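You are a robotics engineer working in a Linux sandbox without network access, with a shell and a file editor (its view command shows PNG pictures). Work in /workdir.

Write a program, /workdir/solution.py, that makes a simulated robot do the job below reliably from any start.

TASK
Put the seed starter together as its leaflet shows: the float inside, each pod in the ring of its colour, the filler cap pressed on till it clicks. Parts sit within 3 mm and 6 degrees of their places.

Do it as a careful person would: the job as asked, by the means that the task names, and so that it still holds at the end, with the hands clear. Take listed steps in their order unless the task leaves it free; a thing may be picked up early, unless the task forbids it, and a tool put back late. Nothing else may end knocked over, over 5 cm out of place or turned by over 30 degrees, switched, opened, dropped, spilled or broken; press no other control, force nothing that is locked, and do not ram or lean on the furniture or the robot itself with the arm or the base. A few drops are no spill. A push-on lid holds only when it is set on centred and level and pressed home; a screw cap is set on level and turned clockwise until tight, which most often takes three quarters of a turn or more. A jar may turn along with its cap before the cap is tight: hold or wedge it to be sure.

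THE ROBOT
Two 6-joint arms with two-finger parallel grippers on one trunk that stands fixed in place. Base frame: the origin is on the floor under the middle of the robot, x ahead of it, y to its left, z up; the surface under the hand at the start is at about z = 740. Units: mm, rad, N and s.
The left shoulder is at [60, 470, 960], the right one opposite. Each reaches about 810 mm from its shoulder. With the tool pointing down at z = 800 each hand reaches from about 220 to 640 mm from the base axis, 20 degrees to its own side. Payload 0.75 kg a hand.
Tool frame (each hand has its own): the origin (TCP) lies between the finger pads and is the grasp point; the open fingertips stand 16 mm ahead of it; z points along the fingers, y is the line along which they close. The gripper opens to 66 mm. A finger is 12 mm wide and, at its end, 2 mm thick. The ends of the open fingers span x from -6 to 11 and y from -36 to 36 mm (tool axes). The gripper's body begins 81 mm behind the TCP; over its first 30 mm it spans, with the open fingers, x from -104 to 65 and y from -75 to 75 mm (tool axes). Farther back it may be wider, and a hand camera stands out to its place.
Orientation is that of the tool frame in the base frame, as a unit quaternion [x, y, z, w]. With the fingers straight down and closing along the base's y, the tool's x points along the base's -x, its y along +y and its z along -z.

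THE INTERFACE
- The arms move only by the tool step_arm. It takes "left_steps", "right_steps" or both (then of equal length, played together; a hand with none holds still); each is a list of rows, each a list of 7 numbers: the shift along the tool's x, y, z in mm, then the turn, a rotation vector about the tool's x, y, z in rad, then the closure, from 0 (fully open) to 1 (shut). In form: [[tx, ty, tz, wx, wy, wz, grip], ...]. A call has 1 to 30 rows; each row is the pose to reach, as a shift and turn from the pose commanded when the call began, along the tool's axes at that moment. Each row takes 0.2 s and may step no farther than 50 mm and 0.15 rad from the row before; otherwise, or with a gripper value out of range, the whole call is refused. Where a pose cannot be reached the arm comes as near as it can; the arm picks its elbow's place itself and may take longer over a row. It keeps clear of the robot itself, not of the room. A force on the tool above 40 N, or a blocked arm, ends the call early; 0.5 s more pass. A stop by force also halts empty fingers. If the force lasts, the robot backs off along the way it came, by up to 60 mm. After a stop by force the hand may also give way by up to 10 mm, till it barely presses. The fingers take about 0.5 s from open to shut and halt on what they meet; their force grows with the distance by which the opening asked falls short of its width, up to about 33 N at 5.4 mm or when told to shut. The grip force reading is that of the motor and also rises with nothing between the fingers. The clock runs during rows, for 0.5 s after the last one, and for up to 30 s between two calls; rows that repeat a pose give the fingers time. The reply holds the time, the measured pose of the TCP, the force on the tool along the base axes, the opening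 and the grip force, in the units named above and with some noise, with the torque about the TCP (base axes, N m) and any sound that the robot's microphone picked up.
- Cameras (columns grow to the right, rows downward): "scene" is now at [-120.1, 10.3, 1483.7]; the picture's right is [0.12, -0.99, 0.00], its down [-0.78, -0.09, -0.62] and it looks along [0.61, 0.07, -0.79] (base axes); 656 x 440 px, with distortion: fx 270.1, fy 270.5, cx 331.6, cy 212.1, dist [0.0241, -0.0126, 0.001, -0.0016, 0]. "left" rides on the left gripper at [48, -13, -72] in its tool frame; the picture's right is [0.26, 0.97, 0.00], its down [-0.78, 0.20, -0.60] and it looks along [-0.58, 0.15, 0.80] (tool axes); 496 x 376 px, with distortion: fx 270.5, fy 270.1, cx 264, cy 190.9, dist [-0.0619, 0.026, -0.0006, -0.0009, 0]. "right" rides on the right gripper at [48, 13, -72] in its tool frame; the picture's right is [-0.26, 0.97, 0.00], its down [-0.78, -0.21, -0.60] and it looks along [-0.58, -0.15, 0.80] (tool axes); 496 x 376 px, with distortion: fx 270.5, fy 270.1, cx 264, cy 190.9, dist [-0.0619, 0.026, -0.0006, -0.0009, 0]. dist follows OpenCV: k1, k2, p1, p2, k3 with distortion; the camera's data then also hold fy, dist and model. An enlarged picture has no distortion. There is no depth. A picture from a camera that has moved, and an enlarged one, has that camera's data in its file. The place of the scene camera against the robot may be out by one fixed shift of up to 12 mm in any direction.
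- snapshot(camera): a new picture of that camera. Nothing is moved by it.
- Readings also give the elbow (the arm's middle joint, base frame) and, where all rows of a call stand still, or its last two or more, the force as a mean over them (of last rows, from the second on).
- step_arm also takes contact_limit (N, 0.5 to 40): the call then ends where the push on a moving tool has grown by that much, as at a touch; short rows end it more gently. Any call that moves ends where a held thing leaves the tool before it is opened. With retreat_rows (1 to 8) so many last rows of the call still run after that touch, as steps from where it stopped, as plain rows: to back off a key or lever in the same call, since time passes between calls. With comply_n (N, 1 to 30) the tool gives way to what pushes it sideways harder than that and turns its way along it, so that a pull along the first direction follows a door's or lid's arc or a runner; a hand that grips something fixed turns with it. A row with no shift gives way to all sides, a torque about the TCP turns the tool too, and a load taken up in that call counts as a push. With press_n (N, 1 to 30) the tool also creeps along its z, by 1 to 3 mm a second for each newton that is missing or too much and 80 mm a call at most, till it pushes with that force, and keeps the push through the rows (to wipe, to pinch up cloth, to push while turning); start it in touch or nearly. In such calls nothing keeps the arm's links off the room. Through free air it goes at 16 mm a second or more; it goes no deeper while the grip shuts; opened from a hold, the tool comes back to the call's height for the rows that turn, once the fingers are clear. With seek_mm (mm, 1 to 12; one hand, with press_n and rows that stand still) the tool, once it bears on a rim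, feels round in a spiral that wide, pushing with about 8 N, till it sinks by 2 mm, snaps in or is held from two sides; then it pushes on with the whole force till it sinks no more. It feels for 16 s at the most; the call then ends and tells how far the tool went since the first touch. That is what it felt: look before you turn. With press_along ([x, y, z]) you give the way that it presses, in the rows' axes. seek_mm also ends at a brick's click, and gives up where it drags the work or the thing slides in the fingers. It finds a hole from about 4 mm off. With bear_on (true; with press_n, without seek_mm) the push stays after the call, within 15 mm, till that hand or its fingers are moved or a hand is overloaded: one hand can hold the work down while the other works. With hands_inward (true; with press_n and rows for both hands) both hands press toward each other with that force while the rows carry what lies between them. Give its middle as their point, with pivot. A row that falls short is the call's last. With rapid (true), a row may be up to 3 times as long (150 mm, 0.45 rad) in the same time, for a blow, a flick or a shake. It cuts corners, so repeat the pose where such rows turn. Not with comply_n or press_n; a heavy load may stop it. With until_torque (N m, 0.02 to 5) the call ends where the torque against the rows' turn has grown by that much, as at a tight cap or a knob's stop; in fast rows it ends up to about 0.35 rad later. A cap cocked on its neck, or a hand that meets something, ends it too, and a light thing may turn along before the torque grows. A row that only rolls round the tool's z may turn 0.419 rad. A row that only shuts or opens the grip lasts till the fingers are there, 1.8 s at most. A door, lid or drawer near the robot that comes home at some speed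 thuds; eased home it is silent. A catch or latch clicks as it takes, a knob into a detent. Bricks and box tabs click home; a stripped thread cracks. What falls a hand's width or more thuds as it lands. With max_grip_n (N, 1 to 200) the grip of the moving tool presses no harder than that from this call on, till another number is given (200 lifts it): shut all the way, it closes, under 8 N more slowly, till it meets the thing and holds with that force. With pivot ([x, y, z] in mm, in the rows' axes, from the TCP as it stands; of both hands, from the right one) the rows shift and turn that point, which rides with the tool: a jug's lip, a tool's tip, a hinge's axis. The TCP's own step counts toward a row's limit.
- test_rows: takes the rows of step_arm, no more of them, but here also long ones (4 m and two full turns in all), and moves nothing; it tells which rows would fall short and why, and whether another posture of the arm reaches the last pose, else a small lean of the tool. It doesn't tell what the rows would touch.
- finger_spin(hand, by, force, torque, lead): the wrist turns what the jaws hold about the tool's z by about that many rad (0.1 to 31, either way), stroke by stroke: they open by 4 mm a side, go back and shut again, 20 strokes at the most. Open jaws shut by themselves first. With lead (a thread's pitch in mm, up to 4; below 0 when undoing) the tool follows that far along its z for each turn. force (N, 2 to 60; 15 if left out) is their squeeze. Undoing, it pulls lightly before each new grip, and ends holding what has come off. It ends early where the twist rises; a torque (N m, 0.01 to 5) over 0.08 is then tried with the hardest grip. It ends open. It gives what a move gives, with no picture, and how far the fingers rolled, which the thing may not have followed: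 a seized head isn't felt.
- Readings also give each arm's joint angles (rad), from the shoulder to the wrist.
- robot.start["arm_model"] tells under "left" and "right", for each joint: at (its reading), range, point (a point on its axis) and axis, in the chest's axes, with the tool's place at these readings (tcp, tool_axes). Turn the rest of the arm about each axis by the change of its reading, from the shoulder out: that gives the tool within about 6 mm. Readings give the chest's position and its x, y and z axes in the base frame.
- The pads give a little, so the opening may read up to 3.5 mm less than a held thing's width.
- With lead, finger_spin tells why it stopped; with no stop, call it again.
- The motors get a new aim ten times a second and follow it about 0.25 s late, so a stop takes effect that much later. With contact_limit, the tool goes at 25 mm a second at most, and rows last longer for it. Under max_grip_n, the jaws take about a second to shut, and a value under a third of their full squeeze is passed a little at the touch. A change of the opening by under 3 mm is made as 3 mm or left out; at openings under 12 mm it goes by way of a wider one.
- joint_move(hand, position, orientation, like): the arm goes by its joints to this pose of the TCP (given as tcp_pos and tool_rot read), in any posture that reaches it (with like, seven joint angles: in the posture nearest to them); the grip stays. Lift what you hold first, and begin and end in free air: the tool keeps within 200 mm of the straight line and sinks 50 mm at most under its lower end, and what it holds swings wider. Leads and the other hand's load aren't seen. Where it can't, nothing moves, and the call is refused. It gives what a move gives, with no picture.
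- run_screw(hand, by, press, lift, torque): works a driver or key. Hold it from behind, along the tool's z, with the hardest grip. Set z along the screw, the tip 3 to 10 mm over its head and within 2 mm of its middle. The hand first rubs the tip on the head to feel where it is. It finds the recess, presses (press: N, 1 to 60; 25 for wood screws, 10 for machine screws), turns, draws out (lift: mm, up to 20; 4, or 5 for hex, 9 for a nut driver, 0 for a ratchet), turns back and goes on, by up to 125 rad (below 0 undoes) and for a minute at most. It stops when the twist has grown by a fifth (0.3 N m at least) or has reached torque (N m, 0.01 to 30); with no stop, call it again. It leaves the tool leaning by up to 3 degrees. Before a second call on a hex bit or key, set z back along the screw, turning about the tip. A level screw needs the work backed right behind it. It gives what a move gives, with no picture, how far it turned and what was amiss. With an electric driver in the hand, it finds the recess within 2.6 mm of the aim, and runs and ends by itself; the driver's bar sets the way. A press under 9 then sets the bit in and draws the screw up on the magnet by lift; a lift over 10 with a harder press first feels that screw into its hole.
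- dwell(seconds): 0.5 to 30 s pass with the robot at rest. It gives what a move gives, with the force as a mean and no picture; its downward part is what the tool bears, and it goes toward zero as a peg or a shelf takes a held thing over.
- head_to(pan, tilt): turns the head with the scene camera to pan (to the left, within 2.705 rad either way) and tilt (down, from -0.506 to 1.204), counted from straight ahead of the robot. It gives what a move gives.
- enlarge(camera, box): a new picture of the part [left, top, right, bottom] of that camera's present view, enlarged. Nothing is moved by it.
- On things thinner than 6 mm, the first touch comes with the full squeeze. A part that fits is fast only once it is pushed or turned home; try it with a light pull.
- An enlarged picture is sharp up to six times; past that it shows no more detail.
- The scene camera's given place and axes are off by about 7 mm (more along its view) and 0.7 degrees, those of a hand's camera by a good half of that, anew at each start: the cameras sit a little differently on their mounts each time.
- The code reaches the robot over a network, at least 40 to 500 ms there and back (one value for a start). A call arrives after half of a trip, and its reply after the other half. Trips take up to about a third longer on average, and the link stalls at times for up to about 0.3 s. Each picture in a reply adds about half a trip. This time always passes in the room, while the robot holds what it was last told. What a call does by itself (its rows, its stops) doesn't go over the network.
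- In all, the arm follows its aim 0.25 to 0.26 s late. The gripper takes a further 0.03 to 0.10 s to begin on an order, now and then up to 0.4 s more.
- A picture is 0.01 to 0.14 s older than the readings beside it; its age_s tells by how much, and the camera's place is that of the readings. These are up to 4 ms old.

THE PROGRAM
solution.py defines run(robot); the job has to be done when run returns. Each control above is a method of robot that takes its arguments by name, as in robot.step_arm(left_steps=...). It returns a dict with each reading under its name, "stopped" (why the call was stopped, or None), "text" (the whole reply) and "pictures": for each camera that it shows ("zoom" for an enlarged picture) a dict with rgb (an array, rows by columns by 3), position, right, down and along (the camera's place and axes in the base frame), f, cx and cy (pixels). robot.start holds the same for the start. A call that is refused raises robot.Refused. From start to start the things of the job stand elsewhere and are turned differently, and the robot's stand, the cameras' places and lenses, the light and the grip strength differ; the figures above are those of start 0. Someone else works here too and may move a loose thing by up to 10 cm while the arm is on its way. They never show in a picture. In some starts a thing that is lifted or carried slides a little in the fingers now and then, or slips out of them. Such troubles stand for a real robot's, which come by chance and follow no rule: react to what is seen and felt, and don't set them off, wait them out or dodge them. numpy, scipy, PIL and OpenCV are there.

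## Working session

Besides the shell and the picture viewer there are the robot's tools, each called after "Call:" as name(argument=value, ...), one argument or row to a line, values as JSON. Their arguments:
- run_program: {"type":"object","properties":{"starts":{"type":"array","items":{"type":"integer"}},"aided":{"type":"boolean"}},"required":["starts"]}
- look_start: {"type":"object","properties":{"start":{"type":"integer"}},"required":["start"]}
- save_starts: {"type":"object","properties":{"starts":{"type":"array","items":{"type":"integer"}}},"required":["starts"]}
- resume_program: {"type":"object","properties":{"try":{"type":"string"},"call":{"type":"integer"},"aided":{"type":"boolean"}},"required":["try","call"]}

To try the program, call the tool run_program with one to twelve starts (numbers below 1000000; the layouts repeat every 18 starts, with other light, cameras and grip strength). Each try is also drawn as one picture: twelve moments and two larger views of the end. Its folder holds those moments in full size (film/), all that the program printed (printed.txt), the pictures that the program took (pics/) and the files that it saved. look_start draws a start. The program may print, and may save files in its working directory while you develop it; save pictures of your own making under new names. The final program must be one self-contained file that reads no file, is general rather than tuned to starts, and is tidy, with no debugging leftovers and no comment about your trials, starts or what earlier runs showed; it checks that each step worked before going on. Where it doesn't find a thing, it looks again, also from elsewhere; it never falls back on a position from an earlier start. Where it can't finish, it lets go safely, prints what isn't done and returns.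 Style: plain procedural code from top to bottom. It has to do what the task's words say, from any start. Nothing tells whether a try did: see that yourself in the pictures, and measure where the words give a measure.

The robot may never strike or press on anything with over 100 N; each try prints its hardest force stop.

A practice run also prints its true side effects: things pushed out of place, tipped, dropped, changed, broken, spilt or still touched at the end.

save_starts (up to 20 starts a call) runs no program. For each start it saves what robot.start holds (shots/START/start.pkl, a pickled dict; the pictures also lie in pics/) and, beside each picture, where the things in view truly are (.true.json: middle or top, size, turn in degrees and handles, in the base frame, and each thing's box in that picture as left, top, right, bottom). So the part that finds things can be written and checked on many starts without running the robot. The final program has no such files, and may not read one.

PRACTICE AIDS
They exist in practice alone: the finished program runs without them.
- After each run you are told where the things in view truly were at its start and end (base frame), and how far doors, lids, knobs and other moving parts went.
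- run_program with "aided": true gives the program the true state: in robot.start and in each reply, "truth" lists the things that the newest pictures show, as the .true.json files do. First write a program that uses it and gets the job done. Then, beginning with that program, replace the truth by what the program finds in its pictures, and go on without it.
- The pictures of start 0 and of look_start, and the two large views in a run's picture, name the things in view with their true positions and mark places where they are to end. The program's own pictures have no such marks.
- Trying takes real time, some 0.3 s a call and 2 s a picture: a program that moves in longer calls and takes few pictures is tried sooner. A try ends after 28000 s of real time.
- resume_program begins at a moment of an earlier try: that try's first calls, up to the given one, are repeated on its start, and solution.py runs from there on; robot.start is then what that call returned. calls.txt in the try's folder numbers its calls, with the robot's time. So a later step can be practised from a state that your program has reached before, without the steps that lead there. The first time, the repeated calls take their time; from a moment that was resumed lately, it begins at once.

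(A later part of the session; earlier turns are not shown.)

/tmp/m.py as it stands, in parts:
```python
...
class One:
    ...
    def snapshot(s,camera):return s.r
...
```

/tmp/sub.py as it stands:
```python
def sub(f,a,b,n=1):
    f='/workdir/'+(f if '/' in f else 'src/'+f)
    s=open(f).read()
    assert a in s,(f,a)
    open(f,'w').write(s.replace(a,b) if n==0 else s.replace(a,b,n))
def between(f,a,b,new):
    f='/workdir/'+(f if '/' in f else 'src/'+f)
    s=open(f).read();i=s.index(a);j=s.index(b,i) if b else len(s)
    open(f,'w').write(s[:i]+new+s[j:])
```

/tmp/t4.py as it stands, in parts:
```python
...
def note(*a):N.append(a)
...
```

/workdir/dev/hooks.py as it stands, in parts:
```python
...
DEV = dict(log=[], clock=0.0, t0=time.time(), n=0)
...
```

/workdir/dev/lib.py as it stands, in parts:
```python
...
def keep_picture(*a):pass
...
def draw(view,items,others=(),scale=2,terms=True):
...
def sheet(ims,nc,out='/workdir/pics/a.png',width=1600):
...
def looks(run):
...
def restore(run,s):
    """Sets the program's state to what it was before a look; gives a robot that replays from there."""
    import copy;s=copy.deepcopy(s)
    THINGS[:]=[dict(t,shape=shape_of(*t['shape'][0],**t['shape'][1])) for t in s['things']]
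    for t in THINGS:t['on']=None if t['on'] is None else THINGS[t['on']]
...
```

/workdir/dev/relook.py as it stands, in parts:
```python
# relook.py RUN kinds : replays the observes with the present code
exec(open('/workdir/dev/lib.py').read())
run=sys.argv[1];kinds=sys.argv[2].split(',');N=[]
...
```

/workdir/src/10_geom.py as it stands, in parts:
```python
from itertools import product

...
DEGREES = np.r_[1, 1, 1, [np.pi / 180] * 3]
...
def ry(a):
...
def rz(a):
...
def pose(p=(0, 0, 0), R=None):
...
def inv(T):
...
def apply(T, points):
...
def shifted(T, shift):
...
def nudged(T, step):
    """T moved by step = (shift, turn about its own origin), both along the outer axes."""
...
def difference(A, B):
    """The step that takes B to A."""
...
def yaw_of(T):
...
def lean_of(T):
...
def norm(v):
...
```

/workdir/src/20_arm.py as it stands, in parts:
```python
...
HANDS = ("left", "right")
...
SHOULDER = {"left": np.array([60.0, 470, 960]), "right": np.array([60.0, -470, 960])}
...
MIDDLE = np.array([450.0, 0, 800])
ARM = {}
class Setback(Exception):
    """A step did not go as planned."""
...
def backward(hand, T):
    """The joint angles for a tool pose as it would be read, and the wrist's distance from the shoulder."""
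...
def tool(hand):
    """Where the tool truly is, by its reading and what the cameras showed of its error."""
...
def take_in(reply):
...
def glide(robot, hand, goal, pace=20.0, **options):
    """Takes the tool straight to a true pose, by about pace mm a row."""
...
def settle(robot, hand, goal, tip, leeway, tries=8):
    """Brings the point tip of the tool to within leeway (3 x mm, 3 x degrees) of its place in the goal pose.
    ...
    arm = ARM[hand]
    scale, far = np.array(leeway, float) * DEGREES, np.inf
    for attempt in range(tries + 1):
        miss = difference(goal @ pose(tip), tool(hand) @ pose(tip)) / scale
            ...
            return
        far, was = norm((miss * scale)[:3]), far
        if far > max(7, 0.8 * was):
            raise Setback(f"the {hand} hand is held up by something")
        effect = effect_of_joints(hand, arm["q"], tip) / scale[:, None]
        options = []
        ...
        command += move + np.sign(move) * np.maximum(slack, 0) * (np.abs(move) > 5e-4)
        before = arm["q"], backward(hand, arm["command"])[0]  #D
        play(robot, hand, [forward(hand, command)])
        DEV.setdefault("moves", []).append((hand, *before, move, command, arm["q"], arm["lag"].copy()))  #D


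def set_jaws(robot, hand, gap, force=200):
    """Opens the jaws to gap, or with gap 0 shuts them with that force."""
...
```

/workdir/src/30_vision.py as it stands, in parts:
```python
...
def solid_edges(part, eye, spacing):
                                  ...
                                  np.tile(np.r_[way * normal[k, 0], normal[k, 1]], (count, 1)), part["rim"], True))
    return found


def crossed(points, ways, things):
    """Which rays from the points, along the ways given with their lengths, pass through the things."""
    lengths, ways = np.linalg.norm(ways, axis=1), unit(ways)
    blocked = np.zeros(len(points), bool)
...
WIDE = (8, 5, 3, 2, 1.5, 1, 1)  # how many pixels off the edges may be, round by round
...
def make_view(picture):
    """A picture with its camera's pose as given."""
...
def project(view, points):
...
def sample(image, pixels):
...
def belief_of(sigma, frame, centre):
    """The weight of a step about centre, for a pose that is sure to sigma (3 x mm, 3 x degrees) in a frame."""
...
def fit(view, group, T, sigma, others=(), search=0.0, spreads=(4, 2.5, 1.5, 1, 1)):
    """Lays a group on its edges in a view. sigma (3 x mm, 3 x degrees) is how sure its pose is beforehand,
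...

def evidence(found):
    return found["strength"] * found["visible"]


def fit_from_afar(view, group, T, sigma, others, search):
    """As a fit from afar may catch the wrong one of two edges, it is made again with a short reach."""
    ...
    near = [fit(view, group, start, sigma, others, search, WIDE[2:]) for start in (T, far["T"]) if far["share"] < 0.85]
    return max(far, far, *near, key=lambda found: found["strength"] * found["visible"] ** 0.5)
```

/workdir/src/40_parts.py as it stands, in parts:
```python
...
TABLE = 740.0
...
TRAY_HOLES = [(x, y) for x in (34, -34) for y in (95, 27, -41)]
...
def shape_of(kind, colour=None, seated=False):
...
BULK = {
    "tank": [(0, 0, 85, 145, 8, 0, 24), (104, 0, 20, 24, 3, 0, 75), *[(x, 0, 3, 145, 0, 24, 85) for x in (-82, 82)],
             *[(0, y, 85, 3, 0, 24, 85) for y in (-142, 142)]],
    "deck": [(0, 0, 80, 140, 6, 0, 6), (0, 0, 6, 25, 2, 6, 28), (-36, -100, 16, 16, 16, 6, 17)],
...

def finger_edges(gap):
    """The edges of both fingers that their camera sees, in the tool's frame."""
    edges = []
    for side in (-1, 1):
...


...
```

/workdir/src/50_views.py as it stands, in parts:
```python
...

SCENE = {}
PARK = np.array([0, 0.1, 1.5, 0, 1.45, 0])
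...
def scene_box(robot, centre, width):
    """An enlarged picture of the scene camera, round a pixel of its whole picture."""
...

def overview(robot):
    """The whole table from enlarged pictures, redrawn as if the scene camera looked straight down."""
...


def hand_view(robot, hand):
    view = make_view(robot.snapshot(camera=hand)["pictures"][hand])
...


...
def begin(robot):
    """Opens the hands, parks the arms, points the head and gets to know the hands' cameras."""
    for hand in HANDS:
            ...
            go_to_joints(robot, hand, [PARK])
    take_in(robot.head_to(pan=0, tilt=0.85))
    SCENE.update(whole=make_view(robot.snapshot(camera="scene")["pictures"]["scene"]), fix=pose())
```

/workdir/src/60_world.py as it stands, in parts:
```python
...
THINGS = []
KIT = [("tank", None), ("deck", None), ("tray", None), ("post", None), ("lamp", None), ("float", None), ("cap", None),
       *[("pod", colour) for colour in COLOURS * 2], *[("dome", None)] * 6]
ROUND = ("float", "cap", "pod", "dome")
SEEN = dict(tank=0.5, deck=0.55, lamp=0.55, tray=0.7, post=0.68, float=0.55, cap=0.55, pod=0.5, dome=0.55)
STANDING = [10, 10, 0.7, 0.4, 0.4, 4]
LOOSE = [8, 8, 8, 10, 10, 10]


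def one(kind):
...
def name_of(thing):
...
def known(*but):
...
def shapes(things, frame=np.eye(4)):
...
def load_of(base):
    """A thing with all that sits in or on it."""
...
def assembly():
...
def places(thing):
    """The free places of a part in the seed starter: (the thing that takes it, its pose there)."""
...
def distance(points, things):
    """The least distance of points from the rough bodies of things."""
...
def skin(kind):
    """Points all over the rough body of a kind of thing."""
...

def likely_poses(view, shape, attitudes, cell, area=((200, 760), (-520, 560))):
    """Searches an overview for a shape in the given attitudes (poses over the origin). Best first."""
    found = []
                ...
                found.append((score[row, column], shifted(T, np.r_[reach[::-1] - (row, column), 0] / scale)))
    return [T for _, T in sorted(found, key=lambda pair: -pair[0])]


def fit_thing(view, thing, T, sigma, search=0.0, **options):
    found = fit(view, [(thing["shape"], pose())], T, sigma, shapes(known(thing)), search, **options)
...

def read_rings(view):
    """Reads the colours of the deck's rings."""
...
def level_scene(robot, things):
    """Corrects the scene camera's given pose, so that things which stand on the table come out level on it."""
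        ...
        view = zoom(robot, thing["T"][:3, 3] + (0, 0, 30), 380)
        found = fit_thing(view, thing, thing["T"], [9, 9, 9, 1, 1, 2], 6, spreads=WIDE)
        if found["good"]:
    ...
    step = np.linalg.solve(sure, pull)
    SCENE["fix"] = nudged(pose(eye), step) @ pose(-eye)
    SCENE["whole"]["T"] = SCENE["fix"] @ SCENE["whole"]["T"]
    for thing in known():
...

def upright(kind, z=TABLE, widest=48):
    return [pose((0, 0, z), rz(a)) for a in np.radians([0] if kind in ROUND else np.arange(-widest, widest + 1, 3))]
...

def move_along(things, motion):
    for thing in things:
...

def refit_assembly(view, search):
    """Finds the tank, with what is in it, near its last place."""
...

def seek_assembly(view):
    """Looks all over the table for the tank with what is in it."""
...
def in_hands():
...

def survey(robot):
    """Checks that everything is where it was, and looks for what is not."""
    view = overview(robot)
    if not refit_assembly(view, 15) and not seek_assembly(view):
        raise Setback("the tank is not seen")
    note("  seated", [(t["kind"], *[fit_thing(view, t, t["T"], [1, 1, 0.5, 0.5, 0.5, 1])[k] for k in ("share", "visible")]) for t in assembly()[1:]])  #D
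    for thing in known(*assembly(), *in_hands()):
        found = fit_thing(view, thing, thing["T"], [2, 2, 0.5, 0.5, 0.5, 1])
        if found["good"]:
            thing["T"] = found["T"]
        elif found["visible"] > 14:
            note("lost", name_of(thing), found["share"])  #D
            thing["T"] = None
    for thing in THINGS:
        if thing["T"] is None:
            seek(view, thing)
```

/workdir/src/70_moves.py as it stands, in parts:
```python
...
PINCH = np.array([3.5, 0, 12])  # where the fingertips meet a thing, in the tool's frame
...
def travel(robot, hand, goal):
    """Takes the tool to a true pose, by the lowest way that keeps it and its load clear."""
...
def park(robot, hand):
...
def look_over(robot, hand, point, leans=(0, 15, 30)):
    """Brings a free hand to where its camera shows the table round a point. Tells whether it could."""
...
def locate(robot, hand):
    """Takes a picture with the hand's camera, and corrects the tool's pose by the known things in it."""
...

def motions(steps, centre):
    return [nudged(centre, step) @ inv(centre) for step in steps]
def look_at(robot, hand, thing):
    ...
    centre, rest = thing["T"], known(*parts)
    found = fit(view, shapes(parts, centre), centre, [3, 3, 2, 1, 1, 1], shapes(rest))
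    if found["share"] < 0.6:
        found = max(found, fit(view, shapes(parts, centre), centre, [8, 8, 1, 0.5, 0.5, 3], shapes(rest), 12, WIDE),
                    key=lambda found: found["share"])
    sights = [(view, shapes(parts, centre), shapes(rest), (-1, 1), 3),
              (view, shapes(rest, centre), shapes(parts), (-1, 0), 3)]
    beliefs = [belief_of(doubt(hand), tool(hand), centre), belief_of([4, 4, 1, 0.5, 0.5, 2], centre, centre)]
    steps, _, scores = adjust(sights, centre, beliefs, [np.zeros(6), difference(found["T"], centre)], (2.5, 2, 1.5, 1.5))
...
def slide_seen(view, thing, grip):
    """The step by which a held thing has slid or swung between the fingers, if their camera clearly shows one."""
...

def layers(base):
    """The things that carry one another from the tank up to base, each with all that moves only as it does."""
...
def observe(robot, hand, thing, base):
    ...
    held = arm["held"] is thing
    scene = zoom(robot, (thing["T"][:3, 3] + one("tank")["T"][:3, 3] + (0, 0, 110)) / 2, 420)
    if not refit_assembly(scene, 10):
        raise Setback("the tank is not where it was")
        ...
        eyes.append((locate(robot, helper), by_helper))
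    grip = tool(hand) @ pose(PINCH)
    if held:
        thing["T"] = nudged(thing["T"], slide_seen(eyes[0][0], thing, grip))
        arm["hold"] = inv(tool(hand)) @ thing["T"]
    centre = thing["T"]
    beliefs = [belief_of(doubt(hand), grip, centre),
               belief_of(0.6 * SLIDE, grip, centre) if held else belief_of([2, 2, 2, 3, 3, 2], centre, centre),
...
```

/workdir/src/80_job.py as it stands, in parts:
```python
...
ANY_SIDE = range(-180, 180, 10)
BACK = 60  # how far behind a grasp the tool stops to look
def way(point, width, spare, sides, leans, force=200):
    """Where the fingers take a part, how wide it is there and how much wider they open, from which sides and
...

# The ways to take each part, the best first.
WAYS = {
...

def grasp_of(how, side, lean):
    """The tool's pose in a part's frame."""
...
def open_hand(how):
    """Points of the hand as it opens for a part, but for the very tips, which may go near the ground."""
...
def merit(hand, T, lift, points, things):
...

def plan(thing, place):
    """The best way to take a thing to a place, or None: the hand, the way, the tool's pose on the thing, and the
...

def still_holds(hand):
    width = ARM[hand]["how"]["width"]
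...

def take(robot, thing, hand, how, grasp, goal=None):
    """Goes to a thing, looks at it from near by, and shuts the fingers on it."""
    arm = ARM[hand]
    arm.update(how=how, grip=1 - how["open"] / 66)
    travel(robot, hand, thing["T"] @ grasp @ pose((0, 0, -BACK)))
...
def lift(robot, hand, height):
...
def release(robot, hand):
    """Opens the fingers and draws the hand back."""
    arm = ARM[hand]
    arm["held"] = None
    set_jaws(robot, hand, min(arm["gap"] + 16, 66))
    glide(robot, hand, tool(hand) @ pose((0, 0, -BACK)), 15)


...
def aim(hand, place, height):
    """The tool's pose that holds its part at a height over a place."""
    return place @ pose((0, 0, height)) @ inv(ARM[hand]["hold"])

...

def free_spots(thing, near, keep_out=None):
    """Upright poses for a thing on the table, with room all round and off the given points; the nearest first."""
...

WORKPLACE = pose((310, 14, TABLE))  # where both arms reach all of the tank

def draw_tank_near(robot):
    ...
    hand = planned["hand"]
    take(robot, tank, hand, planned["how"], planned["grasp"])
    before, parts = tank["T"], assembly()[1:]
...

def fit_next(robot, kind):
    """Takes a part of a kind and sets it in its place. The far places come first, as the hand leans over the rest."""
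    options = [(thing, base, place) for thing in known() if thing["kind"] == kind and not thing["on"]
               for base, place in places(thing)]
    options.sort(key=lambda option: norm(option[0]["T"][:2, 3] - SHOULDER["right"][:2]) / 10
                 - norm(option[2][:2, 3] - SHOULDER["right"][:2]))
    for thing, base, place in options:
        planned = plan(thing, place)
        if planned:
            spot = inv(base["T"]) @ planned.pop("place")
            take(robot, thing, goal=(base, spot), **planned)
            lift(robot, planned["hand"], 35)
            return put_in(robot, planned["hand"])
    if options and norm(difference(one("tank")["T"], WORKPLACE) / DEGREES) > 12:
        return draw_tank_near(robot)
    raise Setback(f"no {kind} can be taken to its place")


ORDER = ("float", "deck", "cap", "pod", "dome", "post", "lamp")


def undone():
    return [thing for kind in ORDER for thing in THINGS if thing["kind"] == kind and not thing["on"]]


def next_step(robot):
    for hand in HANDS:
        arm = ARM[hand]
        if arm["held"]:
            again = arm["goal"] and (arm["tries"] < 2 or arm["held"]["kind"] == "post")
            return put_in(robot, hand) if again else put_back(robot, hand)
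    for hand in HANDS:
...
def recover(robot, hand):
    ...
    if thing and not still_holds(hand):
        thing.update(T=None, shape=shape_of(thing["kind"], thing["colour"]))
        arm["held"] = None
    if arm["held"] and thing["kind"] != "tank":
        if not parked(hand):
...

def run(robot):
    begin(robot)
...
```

View /workdir/pics/a.png

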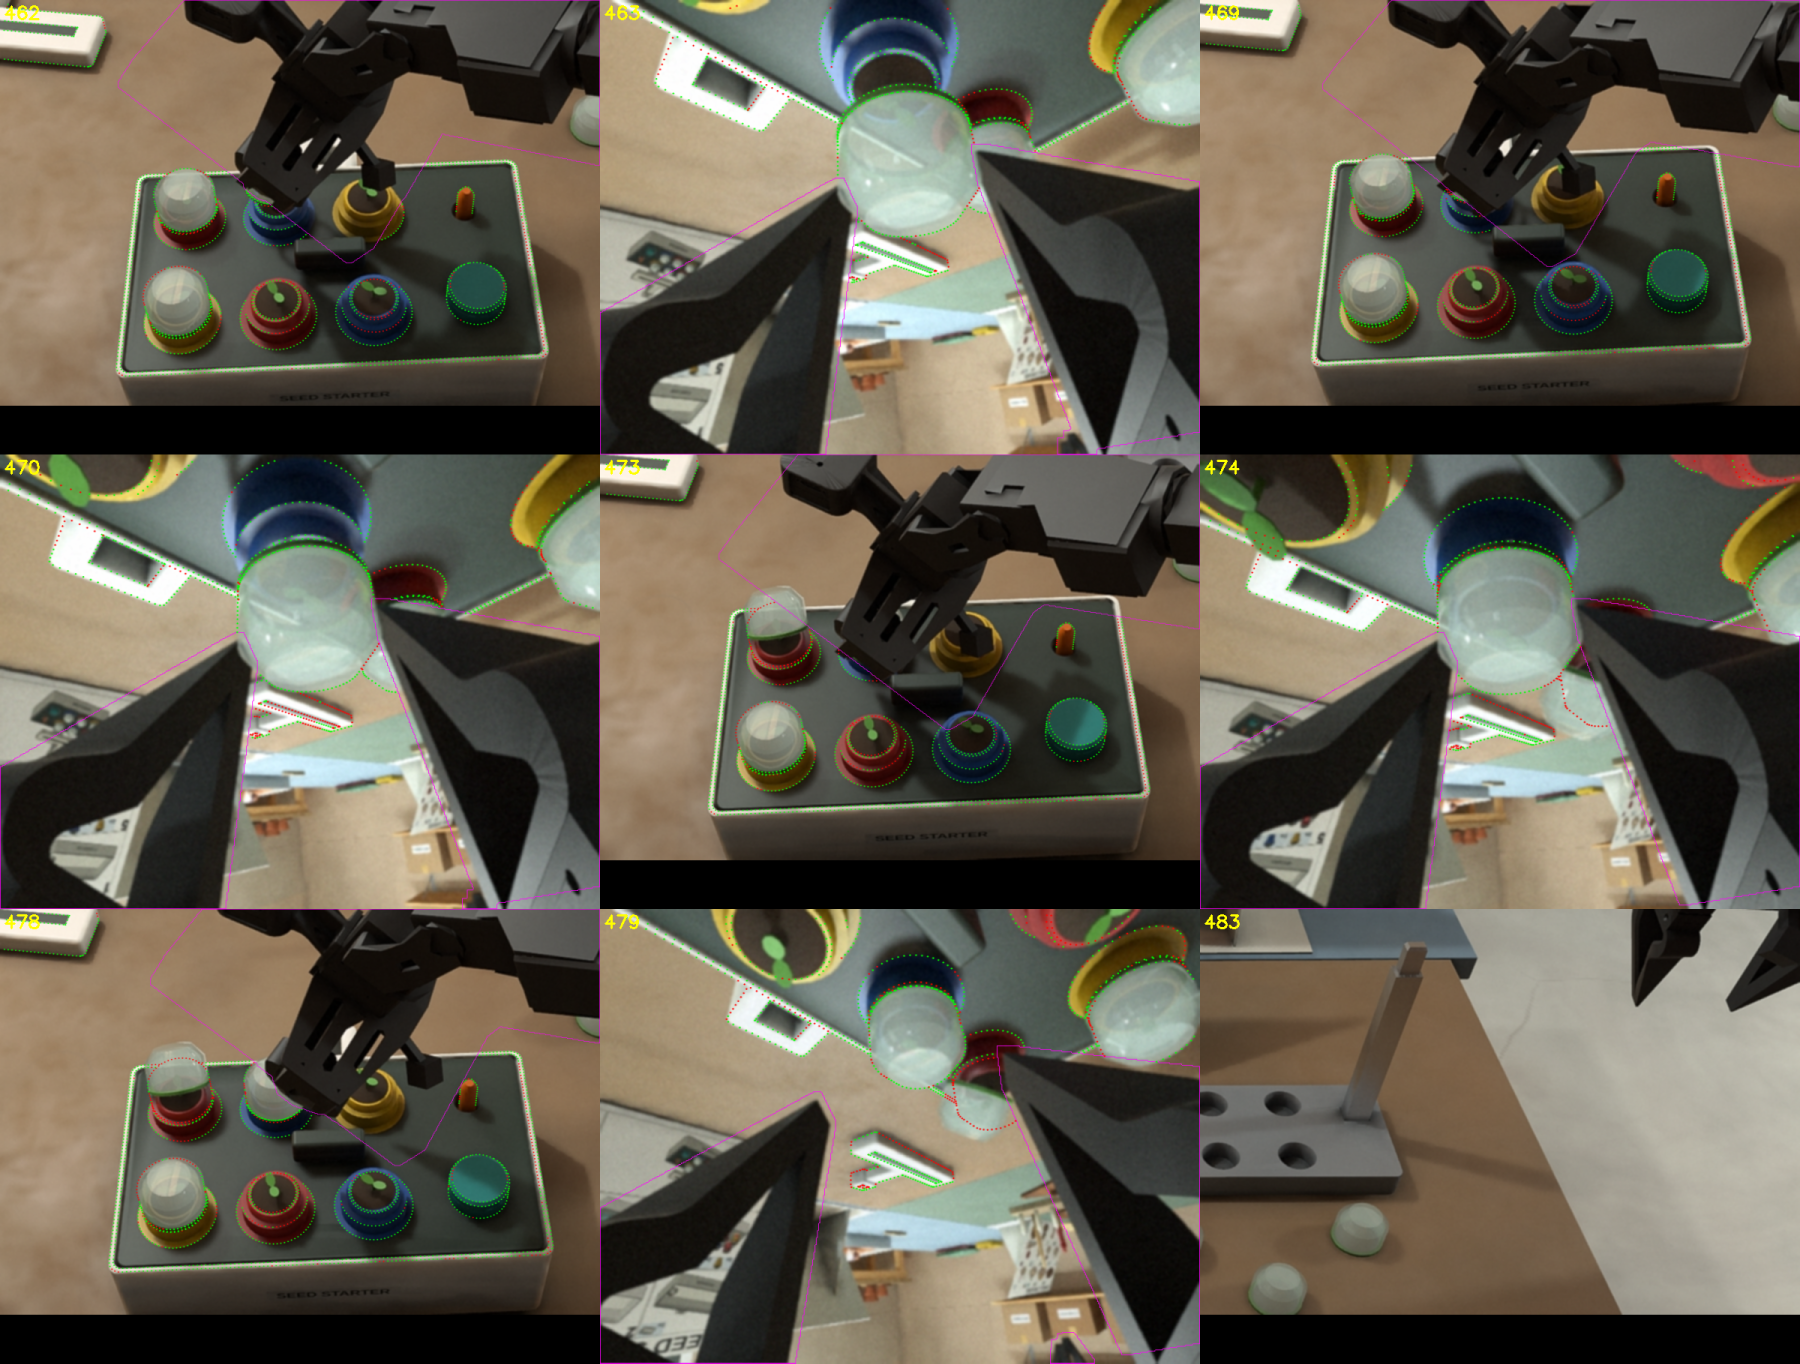

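```bash
cd /workdir; cp -r src /tmp/src_022; python3 - <<'E'
exec(open('/tmp/sub.py').read())
# ---- settle
sub('20_arm.py','''    scale, far = np.array(leeway, float) * DEGREES, np.inf
''','''    scale, before = np.array(leeway, float) * DEGREES, np.inf
''')
sub('20_arm.py','''        far, was = norm((miss * scale)[:3]), far
        if far > max(7, 0.8 * was):
            raise Setback(f"the {hand} hand is held up by something")
''','''        left = (miss * scale)[:3]
        if norm(left) > 8 and norm(left - before) < 0.25 * norm(left):
            raise Setback(f"the {hand} hand is held up by something")
        before = left
''')
sub('20_arm.py','''        before = arm["q"], backward(hand, arm["command"])[0]  #D
''','')
sub('20_arm.py','''        DEV.setdefault("moves", []).append((hand, *before, move, command, arm["q"], arm["lag"].copy()))  #D
''','')
sub('30_vision.py','''def evidence(found):
    return found["strength"] * found["visible"]
''','''def weight_of(found):
    """How much speaks for a fit."""
    return found["strength"] * found["visible"] ** 0.5 if found else 0
''')
sub('30_vision.py','''    return max(far, far, *near, key=lambda found: found["strength"] * found["visible"] ** 0.5)''','''    return max([far, *near], key=weight_of)''')
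# ---- parts
sub('40_parts.py','''    "tank": [(0, 0, 85, 145, 8, 0, 24), (104, 0, 20, 24, 3, 0, 75), *[(x, 0, 3, 145, 0, 24, 85) for x in (-82, 82)],
             *[(0, y, 85, 3, 0, 24, 85) for y in (-142, 142)]],''','''    "tank": [(0, 0, 85, 145, 8, 0, 4), (40, -100, 20, 20, 20, 4, 24), (104, 0, 20, 24, 3, 0, 75),
             *[(x, 0, 3, 145, 0, 4, 85) for x in (-82, 82)], *[(0, y, 85, 3, 0, 4, 85) for y in (-142, 142)]],''')
sub('40_parts.py','''

def finger_edges''','''TOPS = dict(tank=(4, 85), deck=(6,), tray=(24,), lamp=(21,), pod=(66,))  # the levels on which a part may land
# How a part may lie after a fall: tipped and rolled (degrees), and how high its origin is then.
FALLS = dict(pod=[(80, 0, 14)], float=[(96, 0, 16.5)], dome=[(90, 0, 21.4), (180, 0, 30)], cap=[(90, 0, 20)],
             post=[(90, 0, 8), (90, 90, 11)])


def finger_edges''')
# ---- views
between('50_views.py','def overview(robot):','def hand_view','''def flattened(views):
    """Pictures from one eye, redrawn as one picture of the table, as if the camera looked straight down."""
    eye = views[0]["T"][:3, 3]
    x, y = np.meshgrid(980 - np.arange(840.0), 680 - np.arange(1360.0), indexing="ij")
    ground = np.stack([x, y, np.full(x.shape, TABLE)], axis=-1).reshape(-1, 3)
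    image, hidden, best = np.zeros(x.shape + (3,), np.float32), np.ones(x.shape, np.uint8), np.zeros(x.shape)
    for view in views:
        pixels = project(view, ground).reshape(x.shape + (2,))
        margin = np.minimum(pixels, np.array(view["image"].shape[1::-1]) - 1 - pixels).min(axis=-1)
        better = margin > best
        image[better] = sample(view["image"], pixels)[better]
        hidden[better] = sample(view["cover"], pixels)[better]
        best = np.maximum(best, margin)
    return dict(T=pose(eye, [[0, -1, 0], [-1, 0, 0], [0, 0, -1]]), f=np.full(2, eye[2] - TABLE), dist=[0] * 5,
                centre=np.array([680 - eye[1], 980 - eye[0]]), image=image, cover=hidden)


def overview(robot):
    """The whole table, from six enlarged pictures of the scene camera."""
    corners = project(SCENE["whole"], [(190, 560, TABLE), (190, -560, TABLE), (980, 0, TABLE)])
    low, size = corners.min(axis=0), np.ptp(corners, axis=0)
    return flattened([scene_box(robot, low + size * (column / 6, row), 0.36 * size[0])
                      for row in (0.26, 0.74) for column in (1, 3, 5)])


''')
sub('50_views.py','''    """Opens the hands, parks the arms, points the head and gets to know the hands' cameras."""''','''    """Opens the hands, parks the arms and gets to know the hands' cameras."""''')
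sub('50_views.py','''    take_in(robot.head_to(pan=0, tilt=0.85))
    SCENE.update(whole=make_view(robot.snapshot(camera="scene")["pictures"]["scene"]), fix=pose())
''','')
sub('50_views.py','SCENE = {}','SCENE = dict(level=False)')
# ---- world
sub('60_world.py','''LOOSE = [8, 8, 8, 10, 10, 10]
''','''LOOSE = [8, 8, 5, 8, 8, 10]
AREA = ((200, 780), (-560, 560))
''')
sub('60_world.py','''def likely_poses(view, shape, attitudes, cell, area=((200, 760), (-520, 560))):
    """Searches an overview for a shape in the given attitudes (poses over the origin). Best first."""''','''def likely_poses(view, shape, attitudes, cell, area):
    """Searches a flattened picture for a shape in the given attitudes (poses over the origin), cell by cell of
    an area. Gives (score, pose) for each likely pose."""''')
sub('60_world.py','''    return [T for _, T in sorted(found, key=lambda pair: -pair[0])]
''','''    return found


def ranked(options):
    return [option for _, option in sorted(options, key=lambda pair: -pair[0])]
''')
between('60_world.py','def fit_thing','def read_rings','''def fit_thing(view, thing, T, sigma, search=0.0):
    group, others = [(thing["shape"], pose())], shapes(known(thing))
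    found = fit_from_afar(view, group, T, sigma, others, search) if search else fit(view, group, T, sigma, others)
    found["good"] = found["share"] > SEEN[thing["kind"]] and found["count"] > 10
    return found


def best_fit(view, thing, guesses, sigma, search, tries=6, within=()):
    """The best good fit of a thing, or None, from the first few guesses that no other thing fills, but for those
    that it sits within."""
    results, tried, body = [], [], skin(thing["kind"])
    for T in guesses:
        if len(tried) < tries and all(norm(difference(T, other) / DEGREES) > 9 for other in tried) \\
                and distance(apply(T, body), known(thing, *within)) > -9:
            tried.append(T)
            results.append(fit_thing(view, thing, T, sigma, search))
            if results[-1]["good"] and results[-1]["share"] > 0.85 and tries < 10:
                break
    return max((found for found in results if found["good"]), key=weight_of, default=None)


''')
sub('60_world.py','''[9, 9, 9, 1, 1, 2], 6, spreads=WIDE)''','''[9, 9, 9, 1, 1, 2], 6)''')
between('60_world.py','def upright(','def move_along','''def standing(kind, level=TABLE, widest=180):
    turns = np.radians([0] if kind in ROUND else np.arange(-widest, widest, 3))
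    return [pose((0, 0, level), rz(turn)) for turn in turns]


def lying(kind, level, turns):
    return [pose((0, 0, level + height), rz(turn) @ ry(np.radians(tip)) @ rz(np.radians(roll)))
            for tip, roll, height in FALLS.get(kind, []) for turn in (turns if tip < 180 else [0])]


def seek_standing(view, thing, area, cell):
    """Looks for a thing in the tray, then upright on the table."""
    kind, tray = thing["kind"], one("tray")
    found = None
    if kind in ("pod", "post") and tray["T"] is not None:
        holes = [(x, y, 7) for x, y in TRAY_HOLES] if kind == "pod" else [(19.5, -105, 4)]
        found = best_fit(view, thing, [tray["T"] @ pose(hole) for hole in holes], [3, 3, 1, 1, 1, 1], 4, 6, [tray])
    for widest in [180] if kind in ROUND else [48, 180] if kind != "post" else []:
        if not found:
            guesses = likely_poses(view, thing["shape"], standing(kind, widest=widest), cell, area)
            found = best_fit(view, thing, ranked(guesses), STANDING if SCENE["level"] else [10, 10, 10, 1, 1, 4], 5,
                             6 if kind in ROUND else 9)
    return found


def seek_fallen(view, thing, area, cell):
    """Looks for a part in any way that it may have come to rest, on the table or on other things."""
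    kind, grounds, guesses = thing["kind"], [(TABLE, area)], []
    for other in known(thing, *in_hands()):
        corners = apply(other["T"], skin(other["kind"]))
        grounds += [(other["T"][2, 3] + top, np.c_[corners.min(axis=0), corners.max(axis=0)][:2])
                    for top in TOPS.get(other["kind"], ()) if kind == "dome" or other["kind"] != "pod"]
    for level, area in grounds:
        turns = np.radians(np.arange(0, 360, 10 if kind in ROUND else 4))
        guesses += likely_poses(view, thing["shape"], standing(kind, level) + lying(kind, level, turns), cell, area)
    found = best_fit(view, thing, ranked(guesses), LOOSE, 5, 20, [pod for pod in known() if pod["kind"] == "pod"])
    return found if found and found["share"] > SEEN[kind] + 0.05 else None


def seek(view, thing, area=AREA):
    """Looks for a thing where it belongs, then standing, then fallen. Tells whether it was found."""
    kind = thing["kind"]
    for base, place in places(thing) if thing["handled"] else []:
        found = best_fit(view, thing, [place], [1.5, 1.5, 1, 1, 1, 1], 0, within=assembly())
        if found and norm(difference(found["T"], place)[:3]) < 3:
            thing.update(T=place, on=base, shape=shape_of(kind, thing["colour"], seated=True))
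            return True
    cell = (view["T"][2, 3] - TABLE) / (3 if kind in ROUND else 0.6)
    found, fallen = seek_standing(view, thing, area, cell), None
    if kind not in ("tank", "tray") and SCENE["level"] and (not found or thing["handled"] and found["share"] < 0.8):
        fallen = seek_fallen(view, thing, area, cell)
    thing["fallen"] = weight_of(fallen) > 1.1 * weight_of(found)
    found = fallen if thing["fallen"] else found
    if found:
        thing["T"] = found["T"]
        note("found", name_of(thing), found["T"][:3, 3], found["T"][:3, 2], np.degrees(yaw_of(found["T"])), found["share"], found["count"], found["strength"], thing["fallen"])  #D
    return bool(found)


def forget(thing):
    """Takes it that a thing is no longer where it was."""
    thing.update(last=thing["T"][:3, 3], T=None, on=None, shape=shape_of(thing["kind"], thing["colour"]))


def first_survey(robot, pan):
    """Finds the tank and the deck, levels the scene camera by them, and then finds the rest."""
    THINGS[:] = [dict(kind=kind, colour=colour, shape=shape_of(kind, colour), T=None, on=None, handled=False,
                      fallen=False, last=MIDDLE, searches=0) for kind, colour in KIT]
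    take_in(robot.head_to(pan=pan, tilt=0.85))
    SCENE.update(whole=make_view(robot.snapshot(camera="scene")["pictures"]["scene"]), fix=pose())
    view = overview(robot)
    if not (seek(view, one("tank")) and seek(view, one("deck"))):
        raise Setback("the tank or the deck is not seen")
    level_scene(robot, known())
    view["T"] = SCENE["fix"] @ view["T"]
    read_rings(view)
    for thing in THINGS:
        if thing["T"] is None:
            seek(view, thing)


''')
sub('60_world.py','''    SCENE["fix"] = nudged(pose(eye), step) @ pose(-eye)
''','''    SCENE.update(fix=nudged(pose(eye), step) @ pose(-eye), level=True)
''')
between('60_world.py','def refit_assembly','def seek_assembly','''def refit_assembly(view, search, margin):
    """Finds the tank, with what is in it, near its last place. It counts as moved if that fits better by a margin."""
    parts, T = assembly(), one("tank")["T"]
    group, others = shapes(parts, T), shapes(known(*parts))
    found = still = fit(view, group, T, [0.3, 0.3, 0.1, 0.05, 0.05, 0.1], others, spreads=(1,))
    if still["share"] < 0.8:
        moved = fit_from_afar(view, group, T, [10, 10, 0.3, 0.1, 0.1, 4], others, search)
        found = moved if weight_of(moved) > margin * weight_of(still) else still
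        note("assembly", difference(moved["T"], T) / DEGREES, still["share"], moved["share"], weight_of(moved) / (weight_of(still) + 1e-3), found is moved)  #D
    if found["share"] > 0.35:
        move_along(parts, found["T"] @ inv(T))
    return found["share"] > 0.35


''')
between('60_world.py','def survey(robot)',None,'''def survey(robot):
    """Checks that everything is where it was, and looks for what is not."""
    view = overview(robot)
    if not refit_assembly(view, 15, 1.05) and not seek_assembly(view):
        raise Setback("the tank is not seen")
    for thing in assembly()[1:]:
        if len(load_of(thing)) == 1 and not (thing["kind"] == "float" and one("deck")["on"]):
            found = fit_thing(view, thing, thing["T"], [1, 1, 0.5, 0.5, 0.5, 1])
            if found["share"] < 0.4 and found["visible"] > 20:
                note("lost from its seat", name_of(thing), found["share"])  #D
                forget(thing)
    for thing in known(*assembly(), *in_hands()):
        found = fit_thing(view, thing, thing["T"], [2, 2, 0.5, 0.5, 0.5, 1])
        if found["good"]:
            thing["T"] = found["T"]
        elif found["visible"] > 14:
            note("lost", name_of(thing), found["share"])  #D
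            forget(thing)
    for thing in THINGS:
        if thing["T"] is None:
            seek(view, thing)
''')
# ---- moves
sub('70_moves.py','''    if not refit_assembly(scene, 10):''','''    if not refit_assembly(scene, 10, 1.6):''')
sub('70_moves.py','''(0, 0, 110)) / 2, 420)''','''(0, 0, 80)) / 2, 440)''')
sub('70_moves.py','''    found = fit(view, shapes(parts, centre), centre, [3, 3, 2, 1, 1, 1], shapes(rest))
    if found["share"] < 0.6:
        found = max(found, fit(view, shapes(parts, centre), centre, [8, 8, 1, 0.5, 0.5, 3], shapes(rest), 12, WIDE),
                    key=lambda found: found["share"])
''','''    near, far, sure = [LOOSE] * 3 if thing["fallen"] else ([3, 3, 2, 1, 1, 1], [8, 8, 1, 0.5, 0.5, 3], [4, 4, 1, 0.5, 0.5, 2])
    found = fit(view, shapes(parts, centre), centre, near, shapes(rest))
    if found["share"] < (0.9 if thing["fallen"] else 0.6):
        found = max(found, fit_from_afar(view, shapes(parts, centre), centre, far, shapes(rest), 12), key=weight_of)
''')
sub('70_moves.py','''belief_of([4, 4, 1, 0.5, 0.5, 2], centre, centre)]''','''belief_of(sure, centre, centre)]''')
sub('70_moves.py','''def motions(steps''','''def search_by_hand(robot, thing):
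    """Looks for a lost part from the hands, at a few more places each time, beginning where it last was."""
    grid = [np.array([x, y, TABLE]) for x in (280, 460, 640) for y in range(-450, 451, 180)]
    points = [np.r_[thing["last"][:2], TABLE], *sorted(grid, key=lambda point: norm(point - thing["last"]))]
    for point in points[thing["searches"]:][:4]:
        thing["searches"] += 1
        hand = min(HANDS, key=lambda hand: norm(point - SHOULDER[hand]))
        if thing["T"] is None and look_over(robot, hand, point):
            view = locate(robot, hand)
            keep_picture(view, hand)  #D
            seek(flattened([view]), thing, point[:2, None] + (-150, 150))
            park(robot, hand)


def motions(steps''')
sub('60_world.py','''    thing.update(last=thing["T"][:3, 3], T=None, on=None, shape''','''    thing.update(last=thing["T"][:3, 3], T=None, on=None, searches=0, shape''')
E
```

```text
(no output)
```

```bash
cd /workdir; python3 - <<'E'
exec(open('/tmp/sub.py').read())
sub('10_geom.py','from itertools import product','from itertools import islice, product')
between('80_job.py','# The ways to take each part','def grasp_of','''# The ways to take each part, the best first. The steep ones are for a part that has fallen over.
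WAYS = {
    "tank": [way((-80.5, 0, 70), 9, 25, (-90, 90), (0, 35)), way((108, 0, 62), 47, 16, (0,), (0, 15))],
    "float": [way((0, 0, 82), 12, 22, ANY_SIDE, (0, 30)), way((0, 0, 50), 12, 22, ANY_SIDE, (35, 120))],
    "deck": [way((0, 0, 15), 13, 21, (-90, 90), (0, 25)), way((0, 0, 17), 13, 21, (-90, 90), (30, 45))],
    "cap": [way((0, 0, 9.5), 40, 18, ANY_SIDE, (0, 15)), way((0, 0, 10), 40, 18, ANY_SIDE, (20, 120))],
    "pod": [way((0, 0, 54.5), 44, 14, ANY_SIDE, (0, 40), 14), way((0, 0, 52), 44, 18, ANY_SIDE, (45, 120), 14)],
    "dome": [way((0, 0, 11), 43, 14, ANY_SIDE, (0, 30), 9), way((0, 0, 12), 43, 16, ANY_SIDE, (35, 180), 9)],
    "post": [way((0, 0, 145), 22, 22, (0, 180), (20, 45)), way((0, 0, 120), 22, 22, (0, 180), (40, 110)),
             way((0, 0, 145), 16, 22, (-90, 90), (20, 45)), way((0, 0, 120), 16, 22, (-90, 90), (40, 110))],
    "lamp": [way((50, 0, 11), 28, 20, (0,), (0, 30)), way((68, 0, 11), 28, 20, (0, 180), (0, 55))],
}


''')
between('80_job.py','def plan(thing','def still_holds','''def plan(thing, place, start=None):
    """The best way to take a thing to a place, or None: the hand, the way, the tool's pose on the thing, and the
    place as it is turned."""
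    kind, others, start = thing["kind"], known(thing), thing["T"] if start is None else start
    lifts = (0, 0) if kind == "tank" else (35, SEATS[kind]["depth"] + 25)
    options = []
    for how in WAYS[kind]:
        points = open_hand(how)
        for hand, lean in product(HANDS, how["leans"]):
            grasps = [grasp_of(how, side, lean) for side in how["sides"]]
            taking = np.array([merit(hand, start @ grasp, lifts[0], points, others) for grasp in grasps])
            if taking.max() < 0:
                continue
            leaving = np.array([merit(hand, place @ grasp, lifts[1], points, others) for grasp in grasps])
            alike = kind in ROUND or kind == "post"
            a, b = (taking.argmax(), leaving.argmax()) if alike else [np.minimum(taking, leaving).argmax()] * 2
            if min(taking[a], leaving[b]) > 0:
                options.append((min(taking[a], leaving[b]) * (1 - lean / 200) + 0.1 * (taking[a] + leaving[b]),
                                dict(hand=hand, how=how, grasp=grasps[a], place=place @ grasps[b] @ inv(grasps[a]))))
        if options:
            best = ranked(options)[0]
            note("plan", name_of(thing), start[:3, 3], place[:3, 3], max(o[0] for o in options), best["hand"], WAYS[kind].index(how), np.degrees(np.pi - lean_of(best["grasp"])))  #D
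            return best
    return None


''')
sub('80_job.py','''    return place @ pose((0, 0, height)) @ inv(ARM[hand]["hold"])''','''    return shifted(place, (0, 0, height)) @ inv(ARM[hand]["hold"])''')
sub('80_job.py','''    arm["held"] = None
    set_jaws(robot, hand, min(arm["gap"] + 16, 66))
    glide(robot, hand, tool(hand) @ pose((0, 0, -BACK)), 15)''','''    arm["held"]["fallen"], arm["held"] = lean_of(arm["held"]["T"]) > 0.5, None
    set_jaws(robot, hand, min(arm["gap"] + 16, 66))
    glide(robot, hand, tool(hand) @ pose((0, 0, -BACK)), 15)''')
between('80_job.py','def free_spots','WORKPLACE =','''def free_spots(thing, attitude, near, keep_out=None):
    """Poses for a thing on the table, in sight, with room all round and off the given points; the nearest first."""
    body, others, eye = skin(thing["kind"]), known(thing), SCENE["whole"]["T"][:3, 3]
    spots = [shifted(attitude, (x, y, 0)) for x in range(360, 660, 20) for y in range(-460, 480, 20)]
    for spot in sorted(spots, key=lambda T: norm(T[:2, 3] - near[:2])):
        points = apply(spot, body)
        if distance(points, others) > 28 and points[:, 0].min() > 260 and np.abs(points[:, 1]).max() < 530 \\
                and crossed(points, eye - points, shapes(others)).mean() < 0.2 \\
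                and (keep_out is None or distance(keep_out, [dict(thing, T=spot)]) > 45):
            yield spot


def on_table(kind, R):
    """The attitude of a thing that is turned by R and touches the table."""
    return pose((0, 0, TABLE - (skin(kind) @ R[2]).min()), R)


def set_down(robot, hand, place):
    """Sets the held thing on the table."""
    travel(robot, hand, aim(hand, place, 30))
    check_hold(hand, locate(robot, hand))
    glide(robot, hand, aim(hand, place, 6), 10)
    settle(robot, hand, aim(hand, place, 6), PINCH, [3, 3, 2, 2, 2, 9], 3)
    glide(robot, hand, aim(hand, place, -1), 5, push=0)
    release(robot, hand)


def put_back(robot, hand):
    """Sets the held part on the table near where it was taken from: upright, or else as it lay."""
    thing, origin = ARM[hand]["held"], ARM[hand]["origin"]
    thing["shape"] = shape_of(thing["kind"], thing["colour"])
    for R in (rz(yaw_of(origin)), origin[:3, :3], thing["T"][:3, :3]):
        for spot in islice(free_spots(thing, on_table(thing["kind"], R), origin[:3, 3]), 0, None, 3):
            value, place = best_turn(hand, spot)
            if value > 0:
                return set_down(robot, hand, place)
    raise Setback(f"there is no room to put the {name_of(thing)} back")


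def carry(robot, thing, hand, how, grasp, place):
    take(robot, thing, hand, how, grasp)
    lift(robot, hand, 30)
    set_down(robot, hand, place)


def set_aside(robot, thing, keep_out):
    """Stands a thing on a free spot of the table, off the given points."""
    attitude = pose((0, 0, TABLE), rz(yaw_of(thing["T"])))
    for spot in islice(free_spots(thing, attitude, thing["T"][:3, 3], keep_out), 0, 100, 5):
        planned = plan(thing, spot)
        if planned:
            return carry(robot, thing, **planned)
    raise Setback(f"there is no room to set the {name_of(thing)} aside")


def make_ready(robot, thing, place):
    """Moves a part that cannot go straight to its place. It is stood where it is better reached, or else laid with
    its top toward a shoulder, so that it can be stood up next. Tells whether it could."""
    kind = thing["kind"]
    shoulders = sorted(SHOULDER.values(), key=lambda shoulder: norm(shoulder - thing["T"][:3, 3]))
    for upright, shoulder in product((False,) if kind == "post" else (True, False), shoulders):
        handy = shoulder * (0, 0.7, 0) + (500, 0, 0)
        attitudes = lying(kind, TABLE, [np.arctan2(*(shoulder - handy)[1::-1])])
        for attitude in [pose((0, 0, TABLE), rz(yaw_of(place)))] if upright else attitudes[:2 if kind == "post" else 1]:
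            for spot in islice(free_spots(thing, attitude, handy), 0, 40, 10):
                onward = place if upright or kind == "post" else pose((*spot[:2, 3], TABLE))
                planned = plan(thing, spot)
                if planned and plan(thing, onward, spot):
                    carry(robot, thing, **planned)
                    return True
    return False


''')
between('80_job.py','def fit_next','ORDER =','''def fit_next(robot, kind):
    """Takes a part of a kind and sets it in its place. A fallen part comes first. So do the far places, as the hand
    leans over the rest."""
    tank, far = one("tank"), SHOULDER["right"][:2]
    for thing in known(*assembly()):
        if thing["kind"] != kind and distance(apply(thing["T"], skin(thing["kind"])) - (0, 0, 20), assembly()) < -2 \\
                and thing["T"][2, 3] > TABLE + 60:
            return set_aside(robot, thing, apply(tank["T"], skin("tank")))
    for thing in undone():
        if thing["kind"] == kind and thing["T"] is None:
            search_by_hand(robot, thing)
    options = ranked([(1e3 * thing["fallen"] + norm(place[:2, 3] - far) - norm(thing["T"][:2, 3] - far) / 10,
                       (thing, base, place))
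                      for thing in known(*assembly()) if thing["kind"] == kind for base, place in places(thing)])
    for thing, base, place in options:
        planned = plan(thing, place)
        if planned:
            spot = inv(base["T"]) @ planned.pop("place")
            take(robot, thing, goal=(base, spot), **planned)
            lift(robot, planned["hand"], 35)
            return put_in(robot, planned["hand"])
        if thing["fallen"] and make_ready(robot, thing, place):
            return None
    if options and norm(difference(tank["T"], WORKPLACE) / DEGREES) > 12:
        return draw_tank_near(robot)
    if not any(make_ready(robot, thing, place) for thing, _, place in options if not thing["fallen"]):
        raise Setback(f"no {kind} can be taken to its place")


''')
sub('80_job.py','''            again = arm["goal"] and (arm["tries"] < 2 or arm["held"]["kind"] == "post")
''','''            kind = arm["held"]["kind"]
            again = arm["goal"] and arm["tries"] < (5 if kind == "post" else 2) and kind == undone()[0]["kind"]
''')
sub('80_job.py','''        thing.update(T=None, shape=shape_of(thing["kind"], thing["colour"]))
        arm["held"] = None
''','''        arm["held"] = None
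        if thing["kind"] != "tank":
            forget(thing)
''')
between('80_job.py','def run(robot)',None,'''def clear_hands(robot):
    for hand in HANDS:
        recover(robot, hand)
    for hand in HANDS:
        park(robot, hand)


def run(robot):
    begin(robot)
    for turn in range(50):
        try:
            clear_hands(robot)
            if SCENE["level"]:
                survey(robot)
            else:
                first_survey(robot, (0, 0.2, -0.2)[turn % 3])
            if not undone():
                break
            note("=====", undone()[0]["kind"])  #D
            next_step(robot)
        except (Setback, robot.Refused) as trouble:
            note("SETBACK", trouble)  #D
            print(f"Setback: {trouble}")
    for _ in range(4):
        try:
            clear_hands(robot)
            for hand in HANDS:
                if ARM[hand]["held"]:
                    put_back(robot, hand)
        except (Setback, robot.Refused) as trouble:
            print(f"Setback: {trouble}")
    print("Not done: " + ", ".join(name_of(thing) for thing in undone()) if undone() else "Done.")
''')
sub('70_moves.py','''def layers(base):''','''def check_hold(hand, view):
    """Sees how the held thing lies between the fingers."""
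    arm = ARM[hand]
    arm["held"]["T"] = nudged(arm["held"]["T"], slide_seen(view, arm["held"], tool(hand) @ pose(PINCH)))
    arm["hold"] = inv(tool(hand)) @ arm["held"]["T"]


def layers(base):''')
sub('70_moves.py','''    grip = tool(hand) @ pose(PINCH)
    if held:
        thing["T"] = nudged(thing["T"], slide_seen(eyes[0][0], thing, grip))
        arm["hold"] = inv(tool(hand)) @ thing["T"]
    centre = thing["T"]
''','''    if held:
        check_hold(hand, eyes[0][0])
    grip, centre = tool(hand) @ pose(PINCH), thing["T"]
''')
E
dev/build.sh; grep -n "def recover" -A18 src/80_job.py
```

```text
453:def recover(robot, hand):
454-    """Frees a hand after a setback. A part that it still holds stays in it."""
455-    arm = ARM[hand]
456-    thing = arm["held"]
457-    if arm["stopped"]:
458-        take_command(robot, hand)
459-    if thing and not still_holds(hand):
460-        arm["held"] = None
461-        if thing["kind"] != "tank":
462-            forget(thing)
463-    if arm["held"] and thing["kind"] != "tank":
464-        if not parked(hand):
465-            lift(robot, hand, SEATS[thing["kind"]]["depth"] + 10)
466-    elif arm["grip"] == 1:
467-        set_jaws(robot, hand, min(arm["gap"] + 16, 66))
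468-        arm["held"] = None
469-
470-
471-def clear_hands(robot):
```

```bash
cd /workdir; python3 - <<'E'
exec(open('/tmp/sub.py').read())
sub('80_job.py','''    arm["held"]["fallen"], arm["held"] = lean_of(arm["held"]["T"]) > 0.5, None
''','''    arm["held"]["fallen"] = lean_of(arm["held"]["T"]) > 0.5
    arm["held"] = None
''')
sub('80_job.py','''    """The best way to take a thing to a place, or None: the hand, the way, the tool's pose on the thing, and the
    place as it is turned."""''','''    """The best way to take a thing to a place, or None: the hand, the way, the tool's pose on the thing, and the
    thing's pose, for which a turn counts that leaves its looks the same."""''')
sub('80_job.py','''            alike = kind in ROUND or kind == "post"
''','''            alike = kind in ROUND or kind == "post" and thing["fallen"]
''')
sub('80_job.py','''grasp=grasps[a], place=place @ grasps[b] @ inv(grasps[a]))))''','''grasp=grasps[b], start=start @ grasps[a] @ inv(grasps[b]))))''')
sub('80_job.py','''def take(robot, thing, hand, how, grasp, goal=None):
    """Goes to a thing, looks at it from near by, and shuts the fingers on it."""
    arm = ARM[hand]
''','''def take(robot, thing, hand, how, grasp, start, goal=None):
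    """Goes to a thing, looks at it from near by, and shuts the fingers on it."""
    arm, thing["T"] = ARM[hand], start
''')
sub('80_job.py','''def carry(robot, thing, hand, how, grasp, place):
    take(robot, thing, hand, how, grasp)
    lift(robot, hand, 30)
    set_down(robot, hand, place)
''','''def carry(robot, thing, place, planned):
    take(robot, thing, **planned)
    lift(robot, planned["hand"], 30)
    set_down(robot, planned["hand"], place)
''')
sub('80_job.py','''carry(robot, thing, **planned)''','''carry(robot, thing, spot, planned)''',0)
sub('80_job.py','''    take(robot, tank, hand, planned["how"], planned["grasp"])''','''    take(robot, tank, **planned)''')
sub('80_job.py','''            spot = inv(base["T"]) @ planned.pop("place")
            take(robot, thing, goal=(base, spot), **planned)''','''            take(robot, thing, goal=(base, inv(base["T"]) @ place), **planned)''')
sub('dev/lib.py','''    THINGS[:]=[dict(t,shape=''','''    THINGS[:]=[dict({**dict(fallen=False,last=MIDDLE,searches=0),**t},shape=''')
E
cat > dev/resurvey.py <<'E'
# resurvey.py RUN CALL : replays the survey that ends at about this call with the present code, and draws it
exec(open('/workdir/dev/lib.py').read())
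import time
def resurvey(run,call,lose=None):
    s=[s for s in looks(run) if s['call']<call-6][-1]
    r,hand,args=restore(run,s)
    k=max(i for i in range(call) if all(r.L[j][0]=='enlarge' for j in range(i,min(i+6,len(r.L)))) and i+6<=len(r.L))
    if s['name']=='observe' and not ARM[hand]['held']:args[0]['on']=args[1]
    for h in HANDS:ARM[h]['held']=None
    take_in([x[2] for x in r.L[:k] if 'left_tcp_pos' in x[2]][-1]);r.i=k
    if lose:args[0]['handled']=True;forget(args[0])
    t=time.time();survey(r);print('took',time.time()-t)
    r.i=k;return overview(r)
if __name__=='__main__':
    v=resurvey(sys.argv[1],int(sys.argv[2]),len(sys.argv)>3)
    print([(t['kind'],t['T'] is not None) for t in THINGS if not t['on']])
    sheet([draw(v,shapes(known()),scale=2)[500:1650,500:2500]],1,width=1600)
E
grep -n "SETBACK\|state\|lost" runs/021_start27/notes.txt | head -20; python3 dev/resurvey.py 022_start42 487
```

```text
58:[55 77s] state 55
75:[73 104s] state 73
114:[104 145s] state 104
128:[112 159s] SETBACK the left arm was stopped: stopped in row 4 (left hand): the held thing left the tool; the commanded pose is now the measured one
133:[121 164s] state 121
189:[163 216s] state 163
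268:[229 287s] state 229
285:[240 308s] SETBACK the right arm was stopped: stopped in row 6 (right hand): the held thing left the tool; the commanded pose is now the measured one
289:[249 313s] state 249
329:[281 354s] state 281
367:[312 399s] state 312
387:[326 423s] SETBACK the fingers missed the blue pod
391:[334 430s] lost tray 0.51
392:[334 430s] lost yellow pod 0.03
393:[334 430s] lost blue pod 0.04
394:[334 430s] lost blue pod 0.02
399:[334 430s] state 334
451:[376 492s] lost tray 0.58
452:[376 492s] lost yellow pod 0.07
453:[376 492s] lost blue pod 0.00
lost from its seat dome 0.18
found dome [ 517.7  -200.41  759.92] [-0.95  0.31  0.07] 161.88 1.0 38 0.64 True
took 4.0160813331604
[('tank', True), ('tray', True), ('post', True), ('lamp', True), ('dome', True), ('dome', True), ('dome', True), ('dome', True)]
```

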